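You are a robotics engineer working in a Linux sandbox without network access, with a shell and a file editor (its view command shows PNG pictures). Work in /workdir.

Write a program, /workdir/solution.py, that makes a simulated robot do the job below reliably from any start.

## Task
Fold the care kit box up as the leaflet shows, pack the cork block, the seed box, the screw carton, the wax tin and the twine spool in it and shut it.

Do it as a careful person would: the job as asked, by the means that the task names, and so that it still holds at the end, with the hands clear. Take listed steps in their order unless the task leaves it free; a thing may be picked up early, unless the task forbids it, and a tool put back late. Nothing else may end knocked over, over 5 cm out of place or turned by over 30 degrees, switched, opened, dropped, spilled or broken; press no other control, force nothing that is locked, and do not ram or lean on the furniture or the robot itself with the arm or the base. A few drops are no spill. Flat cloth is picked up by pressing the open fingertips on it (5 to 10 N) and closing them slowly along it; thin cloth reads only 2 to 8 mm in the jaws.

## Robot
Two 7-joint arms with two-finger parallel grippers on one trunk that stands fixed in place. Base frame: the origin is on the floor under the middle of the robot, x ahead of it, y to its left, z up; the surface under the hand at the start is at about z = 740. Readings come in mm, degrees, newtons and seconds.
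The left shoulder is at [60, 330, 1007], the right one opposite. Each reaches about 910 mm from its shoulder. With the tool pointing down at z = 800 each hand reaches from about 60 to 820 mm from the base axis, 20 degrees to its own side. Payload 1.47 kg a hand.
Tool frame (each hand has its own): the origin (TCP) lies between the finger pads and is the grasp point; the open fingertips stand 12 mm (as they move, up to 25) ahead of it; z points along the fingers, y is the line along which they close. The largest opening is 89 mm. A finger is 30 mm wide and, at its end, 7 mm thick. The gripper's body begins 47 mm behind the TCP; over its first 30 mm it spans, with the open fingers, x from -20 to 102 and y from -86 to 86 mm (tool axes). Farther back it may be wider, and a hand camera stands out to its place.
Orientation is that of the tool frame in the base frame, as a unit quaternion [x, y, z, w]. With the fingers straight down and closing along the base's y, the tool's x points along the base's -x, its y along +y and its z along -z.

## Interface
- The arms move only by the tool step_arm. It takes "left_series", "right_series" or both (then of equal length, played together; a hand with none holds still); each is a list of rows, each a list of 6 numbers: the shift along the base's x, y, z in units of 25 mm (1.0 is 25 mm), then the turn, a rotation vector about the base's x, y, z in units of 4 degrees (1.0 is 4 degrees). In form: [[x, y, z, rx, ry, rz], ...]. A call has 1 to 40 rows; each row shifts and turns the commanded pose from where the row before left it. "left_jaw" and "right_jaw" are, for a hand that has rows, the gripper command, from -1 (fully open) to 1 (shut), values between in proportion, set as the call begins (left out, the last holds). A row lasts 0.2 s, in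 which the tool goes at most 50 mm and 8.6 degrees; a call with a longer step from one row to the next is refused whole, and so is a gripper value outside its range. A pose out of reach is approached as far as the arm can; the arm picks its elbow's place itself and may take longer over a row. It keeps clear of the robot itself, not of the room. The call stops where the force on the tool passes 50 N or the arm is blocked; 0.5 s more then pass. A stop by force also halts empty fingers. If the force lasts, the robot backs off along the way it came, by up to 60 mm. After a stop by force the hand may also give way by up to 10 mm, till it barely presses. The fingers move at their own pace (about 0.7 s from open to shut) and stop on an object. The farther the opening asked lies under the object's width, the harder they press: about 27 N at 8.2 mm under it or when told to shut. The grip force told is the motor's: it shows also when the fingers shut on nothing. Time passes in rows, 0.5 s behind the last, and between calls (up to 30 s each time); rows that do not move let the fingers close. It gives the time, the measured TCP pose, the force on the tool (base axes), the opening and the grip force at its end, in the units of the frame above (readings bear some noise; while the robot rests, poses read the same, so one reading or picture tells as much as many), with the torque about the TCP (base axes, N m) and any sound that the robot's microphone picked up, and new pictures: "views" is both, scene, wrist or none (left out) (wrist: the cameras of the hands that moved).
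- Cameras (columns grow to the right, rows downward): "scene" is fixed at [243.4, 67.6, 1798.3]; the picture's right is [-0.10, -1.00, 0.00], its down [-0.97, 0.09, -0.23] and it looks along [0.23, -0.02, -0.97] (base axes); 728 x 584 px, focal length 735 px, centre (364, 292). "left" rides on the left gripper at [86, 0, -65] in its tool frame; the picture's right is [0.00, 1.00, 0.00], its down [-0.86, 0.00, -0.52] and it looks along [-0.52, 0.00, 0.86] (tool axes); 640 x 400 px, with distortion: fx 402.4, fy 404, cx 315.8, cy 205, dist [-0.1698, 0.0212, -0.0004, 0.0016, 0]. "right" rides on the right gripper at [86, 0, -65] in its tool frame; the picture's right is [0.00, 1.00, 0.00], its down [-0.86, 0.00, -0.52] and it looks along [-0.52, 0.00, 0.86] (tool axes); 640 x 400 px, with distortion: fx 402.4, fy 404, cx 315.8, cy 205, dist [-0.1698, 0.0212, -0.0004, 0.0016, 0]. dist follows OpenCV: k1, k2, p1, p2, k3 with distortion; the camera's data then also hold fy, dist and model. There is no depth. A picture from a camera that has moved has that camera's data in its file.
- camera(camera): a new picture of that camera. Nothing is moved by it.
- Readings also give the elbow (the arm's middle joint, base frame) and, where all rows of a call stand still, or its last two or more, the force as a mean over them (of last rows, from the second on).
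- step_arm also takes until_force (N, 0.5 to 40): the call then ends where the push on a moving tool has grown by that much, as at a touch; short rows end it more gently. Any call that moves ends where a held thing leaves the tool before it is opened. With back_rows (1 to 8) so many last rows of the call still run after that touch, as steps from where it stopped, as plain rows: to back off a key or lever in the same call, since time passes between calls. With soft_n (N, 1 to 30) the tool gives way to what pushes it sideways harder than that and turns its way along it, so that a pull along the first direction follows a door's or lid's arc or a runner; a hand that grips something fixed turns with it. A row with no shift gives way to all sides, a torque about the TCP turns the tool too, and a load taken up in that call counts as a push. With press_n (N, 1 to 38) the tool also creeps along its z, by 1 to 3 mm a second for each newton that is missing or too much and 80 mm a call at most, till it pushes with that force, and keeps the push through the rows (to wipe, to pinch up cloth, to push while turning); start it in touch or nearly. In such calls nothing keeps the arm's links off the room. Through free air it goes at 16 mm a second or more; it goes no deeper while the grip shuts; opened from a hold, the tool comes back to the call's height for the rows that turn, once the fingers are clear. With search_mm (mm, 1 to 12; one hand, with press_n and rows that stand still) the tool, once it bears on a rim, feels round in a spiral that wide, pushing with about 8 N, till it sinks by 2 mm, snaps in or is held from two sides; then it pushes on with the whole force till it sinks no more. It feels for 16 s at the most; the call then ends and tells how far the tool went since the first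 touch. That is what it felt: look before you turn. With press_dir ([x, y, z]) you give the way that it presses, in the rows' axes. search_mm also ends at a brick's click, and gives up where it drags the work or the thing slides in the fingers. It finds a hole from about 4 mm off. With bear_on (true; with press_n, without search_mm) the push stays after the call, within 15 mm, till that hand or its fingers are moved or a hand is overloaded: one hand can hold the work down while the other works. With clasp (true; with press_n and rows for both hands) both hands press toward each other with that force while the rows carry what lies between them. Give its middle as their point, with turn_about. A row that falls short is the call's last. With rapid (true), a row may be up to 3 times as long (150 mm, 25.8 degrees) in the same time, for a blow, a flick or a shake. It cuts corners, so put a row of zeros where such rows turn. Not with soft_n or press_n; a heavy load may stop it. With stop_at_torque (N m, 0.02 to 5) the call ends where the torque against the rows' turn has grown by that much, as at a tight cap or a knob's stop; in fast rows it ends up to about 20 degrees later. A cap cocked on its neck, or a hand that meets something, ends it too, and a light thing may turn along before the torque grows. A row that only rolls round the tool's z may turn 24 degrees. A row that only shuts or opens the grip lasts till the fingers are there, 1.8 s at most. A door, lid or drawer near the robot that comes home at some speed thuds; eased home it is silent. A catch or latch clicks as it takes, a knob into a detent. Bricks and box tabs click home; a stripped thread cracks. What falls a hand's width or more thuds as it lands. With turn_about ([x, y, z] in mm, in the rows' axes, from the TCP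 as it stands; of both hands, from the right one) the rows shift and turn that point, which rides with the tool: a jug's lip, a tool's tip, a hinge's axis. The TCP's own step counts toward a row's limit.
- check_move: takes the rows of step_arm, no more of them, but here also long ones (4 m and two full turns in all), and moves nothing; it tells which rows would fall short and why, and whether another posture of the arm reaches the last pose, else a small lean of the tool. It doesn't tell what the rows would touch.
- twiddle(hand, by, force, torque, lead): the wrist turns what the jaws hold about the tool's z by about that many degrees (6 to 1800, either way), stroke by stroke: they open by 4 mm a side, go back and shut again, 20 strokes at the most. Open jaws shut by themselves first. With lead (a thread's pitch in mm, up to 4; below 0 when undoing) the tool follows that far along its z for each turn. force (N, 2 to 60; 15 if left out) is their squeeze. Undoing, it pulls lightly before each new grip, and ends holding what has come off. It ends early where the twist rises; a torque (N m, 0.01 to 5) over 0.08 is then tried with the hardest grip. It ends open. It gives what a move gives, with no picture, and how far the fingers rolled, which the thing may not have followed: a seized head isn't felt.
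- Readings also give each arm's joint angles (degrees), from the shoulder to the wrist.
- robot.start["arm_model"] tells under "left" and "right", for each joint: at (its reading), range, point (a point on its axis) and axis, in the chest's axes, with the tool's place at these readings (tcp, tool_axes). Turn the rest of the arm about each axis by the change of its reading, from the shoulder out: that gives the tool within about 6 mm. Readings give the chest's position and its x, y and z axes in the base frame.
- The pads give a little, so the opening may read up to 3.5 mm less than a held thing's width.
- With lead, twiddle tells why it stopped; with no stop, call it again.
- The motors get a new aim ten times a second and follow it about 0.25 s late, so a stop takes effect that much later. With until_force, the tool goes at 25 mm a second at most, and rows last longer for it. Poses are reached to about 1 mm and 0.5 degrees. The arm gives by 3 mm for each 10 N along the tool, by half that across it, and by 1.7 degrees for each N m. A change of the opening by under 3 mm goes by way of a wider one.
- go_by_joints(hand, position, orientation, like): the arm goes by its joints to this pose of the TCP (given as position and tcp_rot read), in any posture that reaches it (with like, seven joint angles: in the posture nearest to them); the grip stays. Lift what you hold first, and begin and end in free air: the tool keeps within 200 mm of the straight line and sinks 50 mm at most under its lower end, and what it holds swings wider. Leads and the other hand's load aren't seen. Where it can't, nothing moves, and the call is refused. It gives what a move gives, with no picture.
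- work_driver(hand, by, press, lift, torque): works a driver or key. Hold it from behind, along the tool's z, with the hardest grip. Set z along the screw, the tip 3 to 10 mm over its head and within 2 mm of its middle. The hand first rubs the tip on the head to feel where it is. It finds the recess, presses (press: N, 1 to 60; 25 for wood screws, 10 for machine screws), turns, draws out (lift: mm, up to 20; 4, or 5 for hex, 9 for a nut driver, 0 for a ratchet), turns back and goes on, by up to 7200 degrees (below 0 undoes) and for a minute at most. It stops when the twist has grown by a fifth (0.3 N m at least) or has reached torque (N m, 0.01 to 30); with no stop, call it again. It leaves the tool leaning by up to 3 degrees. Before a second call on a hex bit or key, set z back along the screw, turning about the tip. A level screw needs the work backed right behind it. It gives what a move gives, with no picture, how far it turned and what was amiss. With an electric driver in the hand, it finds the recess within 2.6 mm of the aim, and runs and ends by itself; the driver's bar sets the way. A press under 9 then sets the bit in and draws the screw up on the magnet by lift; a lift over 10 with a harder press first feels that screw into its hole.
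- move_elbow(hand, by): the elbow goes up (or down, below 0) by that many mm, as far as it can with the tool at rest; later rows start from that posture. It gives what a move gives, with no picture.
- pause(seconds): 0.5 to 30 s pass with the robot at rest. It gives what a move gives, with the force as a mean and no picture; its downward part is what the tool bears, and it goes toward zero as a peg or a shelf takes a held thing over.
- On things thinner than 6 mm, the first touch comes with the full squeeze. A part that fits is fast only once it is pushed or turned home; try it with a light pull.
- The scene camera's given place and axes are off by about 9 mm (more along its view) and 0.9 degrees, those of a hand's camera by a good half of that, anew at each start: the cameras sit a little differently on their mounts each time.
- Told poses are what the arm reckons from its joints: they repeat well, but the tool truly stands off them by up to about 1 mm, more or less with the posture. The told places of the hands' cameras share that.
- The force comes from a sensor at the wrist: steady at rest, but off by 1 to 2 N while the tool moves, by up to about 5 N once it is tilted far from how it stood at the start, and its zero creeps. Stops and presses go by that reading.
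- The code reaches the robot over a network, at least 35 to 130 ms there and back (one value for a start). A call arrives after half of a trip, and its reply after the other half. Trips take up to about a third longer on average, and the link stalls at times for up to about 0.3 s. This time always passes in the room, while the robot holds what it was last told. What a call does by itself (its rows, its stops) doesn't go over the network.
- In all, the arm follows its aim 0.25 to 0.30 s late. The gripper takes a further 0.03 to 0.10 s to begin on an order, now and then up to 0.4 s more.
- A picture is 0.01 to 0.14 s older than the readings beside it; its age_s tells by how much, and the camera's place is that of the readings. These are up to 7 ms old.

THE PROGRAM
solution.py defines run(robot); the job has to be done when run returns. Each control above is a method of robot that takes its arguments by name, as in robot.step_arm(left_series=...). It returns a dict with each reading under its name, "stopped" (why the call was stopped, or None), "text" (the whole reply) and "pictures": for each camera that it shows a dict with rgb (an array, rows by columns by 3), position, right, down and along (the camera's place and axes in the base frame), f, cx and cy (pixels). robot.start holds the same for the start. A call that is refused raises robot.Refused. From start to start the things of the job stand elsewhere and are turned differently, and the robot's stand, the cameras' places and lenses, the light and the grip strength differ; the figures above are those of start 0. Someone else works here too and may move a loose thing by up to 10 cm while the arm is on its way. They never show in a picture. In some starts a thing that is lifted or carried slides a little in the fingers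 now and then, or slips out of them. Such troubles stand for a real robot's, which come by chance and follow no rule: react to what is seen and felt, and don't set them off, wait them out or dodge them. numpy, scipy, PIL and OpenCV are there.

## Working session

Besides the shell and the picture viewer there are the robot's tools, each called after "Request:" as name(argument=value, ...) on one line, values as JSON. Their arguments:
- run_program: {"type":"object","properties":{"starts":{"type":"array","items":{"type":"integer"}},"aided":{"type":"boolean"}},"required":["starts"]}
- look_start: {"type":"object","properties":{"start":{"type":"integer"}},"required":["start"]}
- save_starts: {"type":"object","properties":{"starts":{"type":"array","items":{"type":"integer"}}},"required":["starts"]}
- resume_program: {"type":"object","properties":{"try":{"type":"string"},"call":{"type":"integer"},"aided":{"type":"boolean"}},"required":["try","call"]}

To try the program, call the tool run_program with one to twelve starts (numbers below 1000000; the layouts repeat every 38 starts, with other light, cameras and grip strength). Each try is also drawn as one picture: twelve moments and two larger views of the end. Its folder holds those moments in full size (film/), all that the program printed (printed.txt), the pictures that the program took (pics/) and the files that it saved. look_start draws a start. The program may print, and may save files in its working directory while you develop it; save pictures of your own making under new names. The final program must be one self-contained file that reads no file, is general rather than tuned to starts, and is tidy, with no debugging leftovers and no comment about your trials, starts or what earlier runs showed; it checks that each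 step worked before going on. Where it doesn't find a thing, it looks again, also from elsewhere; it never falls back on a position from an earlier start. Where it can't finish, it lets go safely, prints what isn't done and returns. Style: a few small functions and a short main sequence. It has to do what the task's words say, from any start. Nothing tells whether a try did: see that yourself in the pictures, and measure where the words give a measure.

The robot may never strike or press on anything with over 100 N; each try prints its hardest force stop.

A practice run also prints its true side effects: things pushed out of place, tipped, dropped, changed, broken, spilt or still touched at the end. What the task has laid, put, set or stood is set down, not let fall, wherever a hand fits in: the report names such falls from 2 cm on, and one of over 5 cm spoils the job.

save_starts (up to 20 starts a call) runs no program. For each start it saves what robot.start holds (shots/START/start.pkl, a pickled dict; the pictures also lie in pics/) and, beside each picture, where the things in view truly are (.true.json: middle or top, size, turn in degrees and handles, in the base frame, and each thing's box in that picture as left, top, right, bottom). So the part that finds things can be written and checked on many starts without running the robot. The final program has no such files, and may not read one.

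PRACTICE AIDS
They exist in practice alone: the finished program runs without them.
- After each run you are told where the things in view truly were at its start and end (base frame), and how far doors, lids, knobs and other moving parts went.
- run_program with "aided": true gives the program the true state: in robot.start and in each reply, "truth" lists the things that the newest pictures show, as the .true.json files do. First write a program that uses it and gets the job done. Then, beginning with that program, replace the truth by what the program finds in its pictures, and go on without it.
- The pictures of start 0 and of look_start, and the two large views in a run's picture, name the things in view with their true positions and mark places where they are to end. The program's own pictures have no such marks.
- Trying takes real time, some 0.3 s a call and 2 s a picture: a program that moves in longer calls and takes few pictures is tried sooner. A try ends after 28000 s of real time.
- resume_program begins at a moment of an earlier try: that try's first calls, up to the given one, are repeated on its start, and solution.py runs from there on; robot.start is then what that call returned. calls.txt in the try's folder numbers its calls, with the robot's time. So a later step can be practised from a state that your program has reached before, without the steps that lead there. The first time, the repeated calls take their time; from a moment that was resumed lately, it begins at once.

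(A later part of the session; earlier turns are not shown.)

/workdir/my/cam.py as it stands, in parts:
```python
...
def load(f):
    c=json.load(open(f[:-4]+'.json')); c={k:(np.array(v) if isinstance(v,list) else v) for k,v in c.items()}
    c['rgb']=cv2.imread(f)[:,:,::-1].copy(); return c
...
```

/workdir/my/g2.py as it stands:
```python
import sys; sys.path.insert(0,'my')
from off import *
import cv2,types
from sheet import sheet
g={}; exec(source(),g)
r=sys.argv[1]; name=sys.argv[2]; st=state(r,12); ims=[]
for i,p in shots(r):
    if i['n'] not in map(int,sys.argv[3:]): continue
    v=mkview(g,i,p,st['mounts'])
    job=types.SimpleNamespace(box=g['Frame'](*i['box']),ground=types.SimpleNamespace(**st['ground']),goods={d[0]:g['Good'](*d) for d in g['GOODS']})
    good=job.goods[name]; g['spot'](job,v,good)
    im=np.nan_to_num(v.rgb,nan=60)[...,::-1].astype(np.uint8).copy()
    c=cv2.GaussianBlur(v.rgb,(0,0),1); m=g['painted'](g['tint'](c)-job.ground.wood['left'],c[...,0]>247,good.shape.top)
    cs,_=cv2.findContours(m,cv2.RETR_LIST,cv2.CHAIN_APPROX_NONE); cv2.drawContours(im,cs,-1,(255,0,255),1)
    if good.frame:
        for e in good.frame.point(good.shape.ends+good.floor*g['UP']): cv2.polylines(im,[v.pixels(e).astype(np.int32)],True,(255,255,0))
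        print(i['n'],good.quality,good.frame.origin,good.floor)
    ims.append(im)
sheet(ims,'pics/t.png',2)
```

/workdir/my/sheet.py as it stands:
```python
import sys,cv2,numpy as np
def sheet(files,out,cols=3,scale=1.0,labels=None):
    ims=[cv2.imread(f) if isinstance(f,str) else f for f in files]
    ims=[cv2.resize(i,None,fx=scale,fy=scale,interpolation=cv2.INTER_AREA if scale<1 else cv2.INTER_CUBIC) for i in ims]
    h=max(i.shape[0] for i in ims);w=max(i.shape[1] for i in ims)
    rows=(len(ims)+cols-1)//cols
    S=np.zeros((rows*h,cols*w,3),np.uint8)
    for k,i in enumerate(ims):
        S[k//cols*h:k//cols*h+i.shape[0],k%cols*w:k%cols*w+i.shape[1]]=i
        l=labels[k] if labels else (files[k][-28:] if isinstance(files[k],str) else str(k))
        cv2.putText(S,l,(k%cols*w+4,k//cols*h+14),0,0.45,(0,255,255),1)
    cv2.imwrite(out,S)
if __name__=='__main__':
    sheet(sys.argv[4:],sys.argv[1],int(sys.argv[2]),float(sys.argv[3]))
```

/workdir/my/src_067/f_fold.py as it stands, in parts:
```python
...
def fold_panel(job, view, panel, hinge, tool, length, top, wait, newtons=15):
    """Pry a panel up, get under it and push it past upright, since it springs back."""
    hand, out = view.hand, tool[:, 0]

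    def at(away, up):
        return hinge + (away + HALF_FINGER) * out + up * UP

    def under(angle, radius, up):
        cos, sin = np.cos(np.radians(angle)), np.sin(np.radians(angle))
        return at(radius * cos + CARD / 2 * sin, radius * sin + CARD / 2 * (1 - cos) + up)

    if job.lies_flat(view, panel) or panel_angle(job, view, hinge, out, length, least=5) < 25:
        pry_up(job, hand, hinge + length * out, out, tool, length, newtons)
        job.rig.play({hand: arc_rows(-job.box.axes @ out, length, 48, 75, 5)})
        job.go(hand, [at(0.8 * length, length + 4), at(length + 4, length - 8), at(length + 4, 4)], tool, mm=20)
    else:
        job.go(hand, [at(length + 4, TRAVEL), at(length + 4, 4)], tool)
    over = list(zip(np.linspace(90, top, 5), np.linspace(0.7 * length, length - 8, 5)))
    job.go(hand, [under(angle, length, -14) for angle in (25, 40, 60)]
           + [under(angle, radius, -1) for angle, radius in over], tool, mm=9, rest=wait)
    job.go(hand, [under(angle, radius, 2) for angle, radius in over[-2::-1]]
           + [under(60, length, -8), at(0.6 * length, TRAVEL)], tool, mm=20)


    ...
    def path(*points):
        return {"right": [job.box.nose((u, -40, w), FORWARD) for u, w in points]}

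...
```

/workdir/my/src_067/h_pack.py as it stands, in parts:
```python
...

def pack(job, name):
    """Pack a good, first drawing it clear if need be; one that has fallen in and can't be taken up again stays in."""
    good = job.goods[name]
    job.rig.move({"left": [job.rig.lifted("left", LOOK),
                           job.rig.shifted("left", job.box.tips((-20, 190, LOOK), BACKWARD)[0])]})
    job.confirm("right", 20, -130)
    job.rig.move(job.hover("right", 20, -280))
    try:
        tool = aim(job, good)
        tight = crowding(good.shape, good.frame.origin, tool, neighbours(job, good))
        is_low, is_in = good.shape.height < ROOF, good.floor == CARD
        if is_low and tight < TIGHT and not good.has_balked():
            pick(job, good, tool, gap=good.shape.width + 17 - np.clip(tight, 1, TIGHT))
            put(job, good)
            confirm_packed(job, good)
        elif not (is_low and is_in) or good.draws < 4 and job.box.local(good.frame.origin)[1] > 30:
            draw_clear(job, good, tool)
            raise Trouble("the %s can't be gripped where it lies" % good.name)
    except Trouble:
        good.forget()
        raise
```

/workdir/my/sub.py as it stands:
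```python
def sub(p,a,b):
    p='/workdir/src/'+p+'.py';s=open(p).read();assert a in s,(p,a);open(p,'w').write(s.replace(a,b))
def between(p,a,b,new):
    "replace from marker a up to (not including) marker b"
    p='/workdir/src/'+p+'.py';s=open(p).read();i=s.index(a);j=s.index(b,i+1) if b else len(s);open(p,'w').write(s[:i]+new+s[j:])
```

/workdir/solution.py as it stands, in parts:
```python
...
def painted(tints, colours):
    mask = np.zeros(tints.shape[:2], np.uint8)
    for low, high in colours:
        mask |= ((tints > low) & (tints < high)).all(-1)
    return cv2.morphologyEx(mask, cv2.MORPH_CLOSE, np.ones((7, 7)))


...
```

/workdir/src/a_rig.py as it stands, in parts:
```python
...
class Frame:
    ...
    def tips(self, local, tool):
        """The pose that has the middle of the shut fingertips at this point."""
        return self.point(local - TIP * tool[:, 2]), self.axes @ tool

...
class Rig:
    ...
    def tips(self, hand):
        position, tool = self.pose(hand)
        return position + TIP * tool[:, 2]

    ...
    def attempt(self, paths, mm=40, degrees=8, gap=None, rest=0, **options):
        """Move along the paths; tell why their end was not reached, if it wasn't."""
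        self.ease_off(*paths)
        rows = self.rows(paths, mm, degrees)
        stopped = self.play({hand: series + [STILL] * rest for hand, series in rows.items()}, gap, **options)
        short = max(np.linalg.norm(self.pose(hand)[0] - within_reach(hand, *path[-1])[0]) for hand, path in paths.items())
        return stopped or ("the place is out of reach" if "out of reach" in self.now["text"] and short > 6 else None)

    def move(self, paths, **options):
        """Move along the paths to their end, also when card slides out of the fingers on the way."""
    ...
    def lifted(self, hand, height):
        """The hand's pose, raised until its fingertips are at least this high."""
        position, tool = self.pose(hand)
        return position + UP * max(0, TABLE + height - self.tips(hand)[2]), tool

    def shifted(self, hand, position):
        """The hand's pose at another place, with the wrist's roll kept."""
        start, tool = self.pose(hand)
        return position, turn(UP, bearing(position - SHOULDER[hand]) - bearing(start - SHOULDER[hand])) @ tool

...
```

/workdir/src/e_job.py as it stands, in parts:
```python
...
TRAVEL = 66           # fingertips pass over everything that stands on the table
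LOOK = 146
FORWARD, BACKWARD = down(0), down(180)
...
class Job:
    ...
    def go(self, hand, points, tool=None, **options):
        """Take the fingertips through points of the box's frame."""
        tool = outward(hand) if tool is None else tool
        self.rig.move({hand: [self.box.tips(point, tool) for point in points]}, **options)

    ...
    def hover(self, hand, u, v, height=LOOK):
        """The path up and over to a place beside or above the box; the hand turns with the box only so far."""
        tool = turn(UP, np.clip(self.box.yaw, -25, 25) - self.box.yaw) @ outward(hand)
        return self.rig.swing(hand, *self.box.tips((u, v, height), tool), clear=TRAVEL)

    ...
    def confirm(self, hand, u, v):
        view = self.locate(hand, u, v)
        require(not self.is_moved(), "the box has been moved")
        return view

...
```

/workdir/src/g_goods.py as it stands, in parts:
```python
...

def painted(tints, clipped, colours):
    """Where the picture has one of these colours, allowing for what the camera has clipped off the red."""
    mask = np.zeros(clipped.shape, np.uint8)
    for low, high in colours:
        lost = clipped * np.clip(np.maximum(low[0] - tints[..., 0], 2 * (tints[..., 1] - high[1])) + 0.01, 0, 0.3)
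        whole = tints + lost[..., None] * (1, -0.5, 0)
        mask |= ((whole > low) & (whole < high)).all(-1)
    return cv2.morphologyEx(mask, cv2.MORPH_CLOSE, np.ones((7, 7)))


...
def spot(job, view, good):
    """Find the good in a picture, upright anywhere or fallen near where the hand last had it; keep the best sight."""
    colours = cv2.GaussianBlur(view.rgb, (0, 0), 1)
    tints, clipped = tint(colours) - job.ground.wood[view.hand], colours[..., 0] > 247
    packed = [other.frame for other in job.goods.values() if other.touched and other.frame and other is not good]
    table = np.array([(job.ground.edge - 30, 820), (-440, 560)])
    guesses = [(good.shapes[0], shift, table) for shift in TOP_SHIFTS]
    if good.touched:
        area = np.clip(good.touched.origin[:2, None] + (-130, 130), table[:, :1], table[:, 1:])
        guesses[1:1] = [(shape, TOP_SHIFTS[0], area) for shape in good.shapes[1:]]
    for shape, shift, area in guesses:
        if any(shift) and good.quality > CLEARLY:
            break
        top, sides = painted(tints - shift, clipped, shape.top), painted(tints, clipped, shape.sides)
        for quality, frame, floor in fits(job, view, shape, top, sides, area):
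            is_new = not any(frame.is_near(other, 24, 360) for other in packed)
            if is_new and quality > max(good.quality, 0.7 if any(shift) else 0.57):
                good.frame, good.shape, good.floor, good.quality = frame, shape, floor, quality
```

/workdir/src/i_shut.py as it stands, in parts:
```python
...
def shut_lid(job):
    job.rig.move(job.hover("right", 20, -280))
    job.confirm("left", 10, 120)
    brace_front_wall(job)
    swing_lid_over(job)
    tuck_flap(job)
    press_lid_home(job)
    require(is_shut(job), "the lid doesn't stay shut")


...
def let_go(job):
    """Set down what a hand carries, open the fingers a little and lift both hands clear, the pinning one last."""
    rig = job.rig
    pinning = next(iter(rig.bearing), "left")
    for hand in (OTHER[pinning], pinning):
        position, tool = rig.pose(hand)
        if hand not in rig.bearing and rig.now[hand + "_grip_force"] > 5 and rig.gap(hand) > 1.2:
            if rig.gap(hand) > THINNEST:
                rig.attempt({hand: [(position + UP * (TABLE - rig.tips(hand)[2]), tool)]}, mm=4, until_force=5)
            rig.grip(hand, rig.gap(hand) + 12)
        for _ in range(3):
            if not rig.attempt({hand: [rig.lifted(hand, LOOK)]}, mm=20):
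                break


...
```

```bash
cd /workdir; awk '/==== step 17/,0' runs/067_start27/log.txt | cut -c1-190 | head -44; echo; awk '/==== step 17/,0' runs/067_start26/log.txt | cut -c1-190 | tail -6;  awk '/==== step 17/,0' runs/067_start43/log.txt | grep -A1 "PIC" | cut -c1-160 | head -24
```

```text
==== step 17 shutting the lid after call 358 t 659.1 09:35:27
359 t661 shut_lid R [  20.3 -280.3  145.9] F[-0.4 -0.6 -0.3] g0.0
360 t669 locate<confirm<shut_lid L [ 11.  119.5 146.2] F[-0.3 -0.  -0.3] g0.0
361 t671 raise_elbow<look<locate L [ 11.7 118.9 147.5] F[-0.2 -0.1 -0.2] g0.0
362 look<locate<confirm PIC left box 493.0 -141.0 0.0 ls=89 llw=88 lbe=84 lfe=90 wt=85 iw=94 fw=89 l=8 bw=40 lf=67
   recognise True err [ 0.7 -0.1 -0.6] agree 0.93 was off [ 0.4 -0.8 -0.2]
363 t680 brace_front_wall<shut_lid L [-121.9   61.   165.9] F[ 0.  -0.9 -0.1] g88.8
364 t682 brace_front_wall<shut_lid L [-86.1  -0.4  11.8] F[-0.3 -0.8  0.1] g88.8
365 t687 swing_lid_over<shut_lid R [240.   -0.4  84.1] F[-0.6 -0.5 -0.2] g0.0
366 t694 swing_lid_over<shut_lid R [35.3  1.  64.9] F[-0.7 -1.1  2.1] g0.0
DROPPED lid lid notuck -> 
367 t695 tuck_flap<shut_lid R [33.2 -0.3 56.5] F[-0.1  0.3  1.6] g0.0
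368 t696 tuck_flap<shut_lid R [34.1 -0.6 54.7] F[ 0.1 -1.6  7.3] g0.0
369 t698 press_lid_home<press_lid_home<shut_lid R [36.5 -0.3 53.9] F[ 3.2 -4.5 16.7] g0.0
370 t700 press_lid_home<press_lid_home<shut_lid R [36.4 -0.2 54.1] F[-1.1 -1.1  3.5] g0.0 !! stopped in row 7 (right hand): the force on the tool changed by as much as was asked; the command
371 t708 press_lid_home<press_lid_home<shut_lid L [-90.8  -0.1   9.5] F[-0.1 -0.8 -0.1] g88.8 R [36.4 -0.2 53.9] F[-1.1 -0.6  3.3] g0.0
372 t710 press_lid_home<press_lid_home<shut_lid R [34.7 -0.3 53. ] F[ 1.1 -0.5  6.6] g0.0
373 t711 rise<press_lid_home<press_lid_home L [-90.4   0.8 146.5] F[ 0.3 -0.7 -0.4] g88.8 R [ 31.9  -0.3 142.1] F[-0.7 -1.4 -0.7] g0.0
374 t714 is_shut<shut_lid L [-74.3 218.3 172.1] F[-0.2  0.1 -0.1] g88.8 R [  -1.  -125.4  145.3] F[-0.9 -0.6 -0.8] g0.0
375 look<is_shut<shut_lid PIC right box 483.0 -150.0 -6.0 rlw=88 lf=62 rs=89 l=49 rbe=86 rfe=90 wt=85 bw=50 iw=94 fw=89
TROUBLE Trouble("the lid doesn't stay shut") shut_lid
376 t715 let_go<let_go R [  -0.6 -125.6  146.7] F[-0.5 -1.2 -0.7] g0.0
377 t716 let_go<let_go L [-74.3 218.4 172.2] F[-0.2  0.1 -0.1] g88.8
378 t718 shut_lid R [  20.2 -279.9  145.7] F[-1.2 -0.5 -0.4] g0.0
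379 t726 locate<confirm<shut_lid L [  9.2 118.8 146. ] F[-0.1  0.1 -0.1] g0.0
380 look<locate<confirm PIC left box 483.0 -150.0 -6.0 llw=88 lf=62 ls=89 l=49 lbe=86 lfe=90 rlw=88 wt=85 iw=94 fw=89
   recognise True err [ 0.  -0.3 -0.8] agree 1.00 was off [9.7 9.9 5.4]
381 t735 brace_front_wall<shut_lid L [-120.9   60.1  167.3] F[-0.2 -0.6  0. ] g88.8
382 t737 brace_front_wall<shut_lid L [-85.4  -0.1  12. ] F[-0.  -0.8  0. ] g88.8
383 t743 swing_lid_over<shut_lid R [240.3   1.1  82.9] F[-0.8 -0.5 -0.1] g0.0
384 t750 swing_lid_over<shut_lid R [58.5  1.2 96.5] F[18.1 -4.  40.3] g0.0
385 t752 tuck_flap<tuck_flap<shut_lid L [-94.5  -0.2  47.8] F[-0.2 -0.1  0.1] g88.8
386 t754 tuck_flap<tuck_flap<shut_lid L [-76.    0.7  38. ] F[-0.2 -0.4  0. ] g88.8
387 t757 tuck_flap<tuck_flap<shut_lid L [-79.   -1.   35.6] F[-7.7  4.4  3.1] g89.1 R [44.   2.3 74.3] F[13.8 -1.7 43.6] g0.0
388 t758 tuck_flap<tuck_flap<shut_lid R [44.1  1.9 74. ] F[ 0.7 -1.7  1.1] g0.0 !! stopped in row 3 (right hand): the force on the tool passed its limit at 54 N (the readings are from after 
TROUBLE Trouble('stopped in row 3 (right hand): the force on the tool passed its limit at 54 N (the readings are from after the stop); the commanded pose is now the measured one') move<tuck_
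389 t760 let_go<let_go R [ 43.9   2.5 145.3] F[-0.6 -1.1  0.3] g0.0
390 t762 let_go<let_go L [-79.9  -1.2 145.4] F[-0.1 -0.2 -0.1] g88.8
391 t766 shut_lid R [  20.7 -280.7  147.6] F[-0.1 -0.9 -0.5] g0.0
392 t774 locate<confirm<shut_lid L [  9.2 118.8 145.5] F[ 0.1 -0.3  0.1] g0.0
393 look<locate<confirm PIC left box 461.0 -147.0 -7.0 llw=86 lf=59 l=50 ls=89 lbe=86 lfe=90 rlw=87 wt=87 bw=50
   recognise True err [ 0.6 -0.7 -0.8] agree 1.00 was off [22.3 -0.6  0.2]
TROUBLE Trouble('the box has been moved') confirm<shut_lid
394 t776 let_go<let_go R [  47.2 -279.9  147.4] F[-0.6 -1.  -0.4] g0.0

370 t661 tuck_flap<tuck_flap<shut_lid L [-103.3   -0.3   38.8] F[ 0.1 -0.8 -0.6] g88.9
DROPPED lid lid early -> 
371 t662 rise<press_lid_home<shut_lid L [-103.1    0.6  145.4] F[ 0.5 -0.9 -0.7] g88.9 R [ 29.1  -2.8 142.8] F[-0.1 -0.9 -1.1] g0.0
372 t666 is_shut<shut_lid L [-74.4 219.7 171.9] F[-0.3  0.5  0.1] g88.9 R [  -0.4 -124.5  147.1] F[ 0.5 -0.5 -0.6] g0.0
373 look<is_shut<shut_lid PIC right box 470.0 -197.0 0.0 rlw=87 rs=89 rbe=90 l=87 wt=85 lf=93 iw=94 bw=90 fw=89
   angle 91
351 look<locate<confirm PIC left box 469.0 -152.0 0.0 ls=89 llw=86 lbe=84 lfe=90 wt=85 iw=94 fw=89 l=8
   recognise True err [ 0.5 -1.  -0.4] agree 0.63 was off [ 0.3 -0.8 -0.2]
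--
363 look<is_shut<shut_lid PIC right box 469.0 -152.0 0.0 rlw=88 rs=89 l=83 rbe=89 rfe=90 lf=90 wt=86 iw=93 fw=89 bw=86
   angle 80
--
368 look<locate<confirm PIC left box 469.0 -152.0 0.0 llw=87 ls=89 l=83 lbe=89 lfe=90 lf=90 wt=86 bw=86 iw=93 fw=89
   recognise False err [ 0.5 -1.  -0.4] agree 0.52 was off [ 0.5 -1.  -0.4]
--
370 look<locate<confirm PIC left box 469.0 -152.0 0.0 llw=87 ls=89 l=83 lbe=89 rlw=88 lf=90 lfe=90 rs=89 wt=86 bw=86
   recognise False err [ 0.5 -1.  -0.4] agree 0.48 was off [ 0.5 -1.  -0.4]
--
372 look<locate<confirm PIC left box 469.0 -152.0 0.0 rlw=88 rs=89 llw=87 l=83 rfe=90 ls=89 lf=90 lbe=89 lfe=90 wt=86
   recognise False err [ 0.5 -1.  -0.4] agree 0.59 was off [ 0.5 -1.  -0.4]
--
377 look<locate<confirm PIC left box 469.0 -152.0 0.0 llw=87 ls=89 l=83 lbe=89 lfe=90 lf=90 wt=86 bw=86 iw=93 fw=89
   recognise False err [ 0.5 -1.  -0.4] agree 0.55 was off [ 0.5 -1.  -0.4]
--
379 look<locate<confirm PIC left box 469.0 -152.0 0.0 llw=87 ls=89 l=83 lbe=89 rlw=88 lf=90 lfe=90 rs=89 wt=86 bw=86
   recognise False err [ 0.5 -1.  -0.4] agree 0.57 was off [ 0.5 -1.  -0.4]
--
381 look<locate<confirm PIC left box 469.0 -152.0 0.0 rlw=88 rs=89 llw=87 l=83 ls=89 rfe=90 lf=90 lbe=89 lfe=90 wt=86
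   recognise False err [ 0.5 -1.  -0.4] agree 0.56 was off [ 0.5 -1.  -0.4]
--
```

```bash
cd /workdir; grep -B8 -A14 -m1 "TROUBLE" runs/067_start13/log.txt | cut -c1-220
```

```text
150 t258 locate<roll_inner_wall<lock_front_wall L [ 59.3 129.4 146. ] F[ 0.2 -0.9 -0.2] g0.0
151 look<locate<roll_inner_wall PIC left box 483.0 -144.0 5.0 rfe=97 fw=82 iw=2 wt=73 rs=80 rbe=84 lfe=97 lbe=86
   recognise True err [-1.6  0.7 -0.7] agree 0.62 was off [-4.8  1.7 -1.9]
152 t260 roll_inner_wall<lock_front_wall L [-66.1  99.8 100.5] F[ 0.3 -1.1  0.4] g50.4
153 t261 roll_inner_wall<lock_front_wall L [-66.7  77.1  72.3] F[ 0.3 -0.9 -0.1] g50.4
154 t265 roll_inner_wall<lock_front_wall L [-70.4  77.6   2.3] F[1.4 0.1 4.8] g51.2
155 t267 roll_inner_wall<lock_front_wall L [-65.6  77.4   7. ] F[-0.6  0.   4. ] g26.7 R [-50.6 -53.1 -20.8] F[2.4 0.3 4.4] g66.4 !! stopped in row 3 (right hand): the held thing left the tool; the commanded pose is now 
156 t270 press<bear_on<roll_inner_wall R [-51.3 -53.4 -25.7] F[ 1.5 -0.5 20.7] g67.6
TROUBLE Trouble("the right hand doesn't hold the box down") bear_on<move<roll_inner_wall<lock_front_wall
157 t272 let_go<let_go L [-65.1  77.3 145.2] F[ 0.6 -0.2  0.5] g26.0
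158 t273 ease_off<let_go<let_go R [-51.1 -53.2 -21.7] F[-2.5 -0.1  5.1] g66.4 !! stopped in row 3 (right hand): the held thing left the tool; the commanded pose is now the measured one
159 t275 let_go<let_go R [-51.8 -53.3 143.4] F[-0.6 -0.1 -0.1] g63.6
160 t278 pin<raise_front_wall<lock_front_wall L [47.7 72.1 65.7] F[ 0.4 -0.7  0.2] g0.0 R [  59.5 -130.   147. ] F[-0.1  0.   0. ] g0.0
161 t279 locate<confirm<pin R [  59.9 -128.9  145.9] F[-0.5  0.  -0.1] g0.0
162 look<locate<confirm PIC right box 498.0 -144.0 5.0 lbe=86 ls=83 lfe=83 iw=31 rs=84 rbe=84 fw=51 wt=68
   recognise True err [-1.4 -0.2  0.3] agree 1.00 was off [-16.6   2.   -0.7]
163 t281 pin<raise_front_wall<lock_front_wall L [48.7 72.   9.5] F[ 0.3 -0.5 -0.1] g0.0
164 t283 press<bear_on<bear_on L [46.8 73.7  2.9] F[ 2.7  1.4 36.6] g0.0
165 t285 locate<confirm<pin R [  60.9 -131.6  146. ] F[-0.1 -0.1 -0.2] g0.0
166 look<locate<confirm PIC right box 499.0 -145.0 5.0 lbe=86 ls=83 lfe=83 iw=31 fw=51 rbe=84 rs=84
   recognise True err [-1.9  0.4  0.4] agree 1.00 was off [-2.3  0.9  0.3]
TROUBLE Trouble('the box has been moved') confirm<pin<raise_front_wall<lock_front_wall
167 t286 let_go<let_go R [  59.8 -131.   145.3] F[-0.2  0.   0. ] g0.0
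```

```bash
cd /workdir; sed -i 's/^r=sys.argv\[1\]; name=sys.argv\[2\]; st=state(r,12); ims=\[\]/name=sys.argv[1]; ims=[]/; s/^for i,p in shots(r):/for a in sys.argv[2:]:/; s/    if i\[.n.\] not in map(int,sys.argv\[3:\]): continue/    r,n=a.split(":"); st=state(r,12); i,p=[s for s in shots(r) if s[0]["n"]==int(n)][0]/' my/g2.py; python3 my/g2.py "cork block" 064_start8:334 064_start8:347 065_start24:464 064_start15:430; python3 - <<'E'
import pickle,collections,numpy as np
R=pickle.load(open('/tmp/gr.pkl','rb'))
kind=lambda q,e:'miss' if q==0 else 'ok' if e<8 else 'FALSE' if q>.78 else 'false'
C=collections.Counter((x[3],kind(*x[5][0]),kind(*x[5][1])) for x in R)
for k in sorted(C): print(k,C[k])
print([x for x in R if x[2]=='aim' and kind(*x[5][0])=='ok' and kind(*x[5][1])!='ok'])
E
```

```text
334 0.7781863820082185 [ 797.5 -247.   740. ] 0.0
347 0.8045497569135807 [ 757. -217.  740.] 0.0
464 0.7493567170123852 [ 715.  -228.5  740. ] 0.0
430 0.7238662553910475 [667.5 -99.  740. ] 0.0
('cork block', 'FALSE', 'false') 1
('cork block', 'FALSE', 'miss') 2
('cork block', 'false', 'false') 4
('cork block', 'false', 'miss') 6
('cork block', 'false', 'ok') 1
('cork block', 'miss', 'FALSE') 1
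('cork block', 'miss', 'false') 24
('cork block', 'miss', 'miss') 170
('cork block', 'miss', 'ok') 14
('cork block', 'ok', 'false') 1
('cork block', 'ok', 'ok') 70
('twine spool', 'FALSE', 'FALSE') 1
('twine spool', 'false', 'false') 14
('twine spool', 'false', 'miss') 2
('twine spool', 'false', 'ok') 10
('twine spool', 'miss', 'false') 1
('twine spool', 'miss', 'miss') 145
('twine spool', 'miss', 'ok') 37
('twine spool', 'ok', 'miss') 1
('twine spool', 'ok', 'ok') 83
('wax tin', 'FALSE', 'FALSE') 8
('wax tin', 'FALSE', 'miss') 1
('wax tin', 'false', 'miss') 1
('wax tin', 'miss', 'miss') 137
('wax tin', 'miss', 'ok') 2
('wax tin', 'ok', 'false') 1
('wax tin', 'ok', 'miss') 9
('wax tin', 'ok', 'ok') 135
[('062_start9', 573, 'aim', 'twine spool', True, [(0.6710958347327417, np.float64(1.118033988749895)), (0.0, nan)]), ('064_start15', 433, 'aim', 'wax tin', True, [(0.7593748474604273, np.float64(1.8027756377319946)), (0.0, nan)])]
```

View /workdir/pics/t.png

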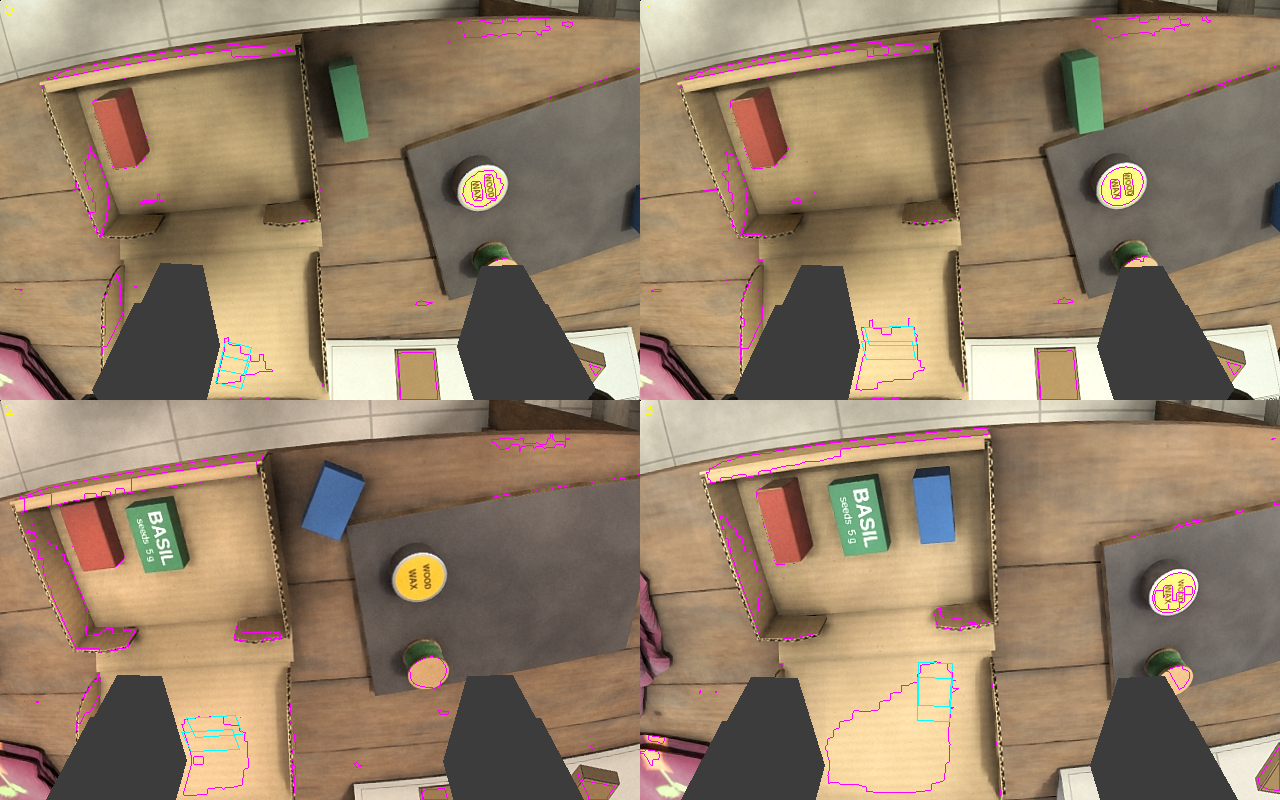

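```bash
cd /workdir; python3 - <<'E'
import sys; sys.path.insert(0,'my')
from sub import *
sub('g_goods','def painted(tints, clipped, colours):','def painted(tints, colours, clipped=False):')
sub('g_goods','''    mask = np.zeros(clipped.shape, np.uint8)''','''    mask = np.zeros(tints.shape[:2], np.uint8)''')
sub('g_goods','painted(tints - shift, clipped, shape.top), painted(tints, clipped, shape.sides)','painted(tints - shift, shape.top, clipped), painted(tints, shape.sides)')
sub('f_fold','at(length + 4, length - 8), at(length + 4, 4)], tool, mm=20)','at(length + 4, length - 8), at(length + 4, 8)], tool, mm=20)')
sub('f_fold','job.go(hand, [at(length + 4, TRAVEL), at(length + 4, 4)], tool)','job.go(hand, [at(length + 4, TRAVEL), at(length + 4, 8)], tool)')
sub('h_pack','''    good = job.goods[name]
    job.rig.move({"left": [job.rig.lifted("left", LOOK),
                           job.rig.shifted("left", job.box.tips((-20, 190, LOOK), BACKWARD)[0])]})
    job.confirm("right", 20, -130)
    job.rig.move(job.hover("right", 20, -280))
''','''    good = job.goods[name]
    confirm_tray(job)
''')
sub('h_pack','def pack(job, name):','''def confirm_tray(job):
    """Look at the box with the right hand while the left stands out of the light, then make way."""
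    rig = job.rig
    rig.move({"left": [rig.lifted("left", LOOK), rig.shifted("left", job.box.tips((-20, 190, LOOK), BACKWARD)[0])]})
    job.confirm("right", 20, -130)
    rig.move(job.hover("right", 20, -280))


def pack(job, name):''')
sub('i_shut','''    job.rig.move(job.hover("right", 20, -280))
    job.confirm("left", 10, 120)
''','''    confirm_tray(job)
''')
sub('i_shut','if not rig.attempt({hand: [rig.lifted(hand, LOOK)]}, mm=20):','if not rig.attempt({hand: [rig.lifted(hand, LOOK + 50)]}, mm=20):')
E
sed -i 's/m=g\[.painted.\](\(.*\),c\[...,0\]>247,good.shape.top)/m=g["painted"](\1,good.shape.top,c[...,0]>247)/' my/g2.py
(time python3 my/gr.py src_067 '06[47]*' 2>&1 | cut -c1-150 | head -50; python3 my/gs.py 2>&1 | grep -v Warn | grep -v "q0.[789]\|q1" | cut -c1-80)
```

```text
('cork block', 'FALSE', 'false') 1
('cork block', 'false', 'miss') 5
('cork block', 'miss', 'false') 1
('cork block', 'miss', 'miss') 106
('cork block', 'miss', 'ok') 15
('cork block', 'ok', 'miss') 1
('cork block', 'ok', 'ok') 34
('twine spool', 'false', 'false') 8
('twine spool', 'false', 'miss') 1
('twine spool', 'false', 'ok') 10
('twine spool', 'miss', 'false') 1
('twine spool', 'miss', 'miss') 84
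('twine spool', 'miss', 'ok') 37
('twine spool', 'ok', 'ok') 22
('wax tin', 'miss', 'miss') 90
('wax tin', 'miss', 'ok') 2
('wax tin', 'ok', 'miss') 2
('wax tin', 'ok', 'ok') 69
('064_start11', 509, 'look_for', 'cork block', True) [[0.72, 450.89], [0.0, nan]]
('064_start15', 433, 'aim', 'wax tin', True) [[0.76, 1.8], [0.0, nan]]
('064_start15', 445, 'confirm_packed', 'wax tin', True) [[0.72, 1.41], [0.0, nan]]
('064_start15', 508, 'look_for', 'cork block', True) [[0.7, 403.0], [0.0, nan]]
('064_start4', 478, 'aim', 'twine spool', True) [[0.64, 70.06], [0.0, nan]]
('064_start8', 334, 'look_for', 'cork block', True) [[0.0, nan], [0.57, 315.34]]
('064_start8', 456, 'look_for', 'cork block', True) [[0.58, 424.01], [0.0, nan]]
('067_start26', 337, 'confirm_packed', 'cork block', True) [[0.79, 12.09], [0.59, 14.58]]
('067_start27', 358, 'confirm_packed', 'cork block', True) [[0.7, 16.12], [0.0, nan]]
('067_start92', 434, 'confirm_packed', 'cork block', True) [[0.72, 15.0], [0.0, nan]]
('067_start92', 585, 'look_for', 'cork block', True) [[0.76, 2.06], [0.0, nan]]
('067_start92', 643, 'look_for', 'twine spool', True) [[0.0, nan], [0.6, 256.53]]
wood [[ 23.  -2. 446.]
 [ 37.  -0. 465.]
 [ 49.   2. 482.]
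 [ 59.   5. 495.]
 [ 72.   6. 510.]]
cork 126 q [78. 79. 81. 83. 88.] tint [[6.0, 16.0, 21.0, 25.0, 29.0], [0.0, 2.0,
seed 110 q [ 86.  91.  93.  95. 100.] tint [[-60.0, -56.0, -53.0, -48.0, -44.0],
screw 117 q [ 93.  95.  96.  97. 100.] tint [[-116.0, -110.0, -100.0, -89.0, -75
tin 123 q [ 0. 82. 86. 89. 99.] tint [[-11.0, 8.0, 50.0, 83.0, 98.0], [14.0, 24.
    92 wood [ 50.   4. 510.] q0.67 err 1 [254. 253. 158.] [-4. 19. 30.]
    231 wood [ 58.   6. 492.] q0.00 err nan [237. 226. 144.] [-9. 14. 39.]
spool 114 q [70. 72. 74. 77. 82.] tint [[-13.0, 0.0, 11.0, 16.0, 18.0], [2.0, 3.
real	3m23.608s
user	4m0.332s
sys	0m7.945s
```

```bash
cd /workdir; ls; ls my; wc -l src/*.py
```

```text
my
pics
runs
shots
solution.py
src
start0
a.png
b.png
brief.sh
build.sh
cam.py
close_ok.py
dr.sh
e1.py
g1.py
g2.py
g3.py
gr.py
gs.py
hook.py
lib.py
maps.py
off.py
pk.sh
rs.py
s1.png
s2.png
sheet.py
src_048
src_053
src_057
src_058
src_062
src_067
sub.py
x_after.py
x_base.py
x_drop.py
x_lid.py
x_prop.py
x_roll.py
x_slide.py
xl.sh
  274 src/a_rig.py
  187 src/b_view.py
   52 src/c_model.py
   70 src/d_ground.py
  166 src/e_job.py
  260 src/f_fold.py
  157 src/g_goods.py
  195 src/h_pack.py
  130 src/i_shut.py
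 1491 total
```

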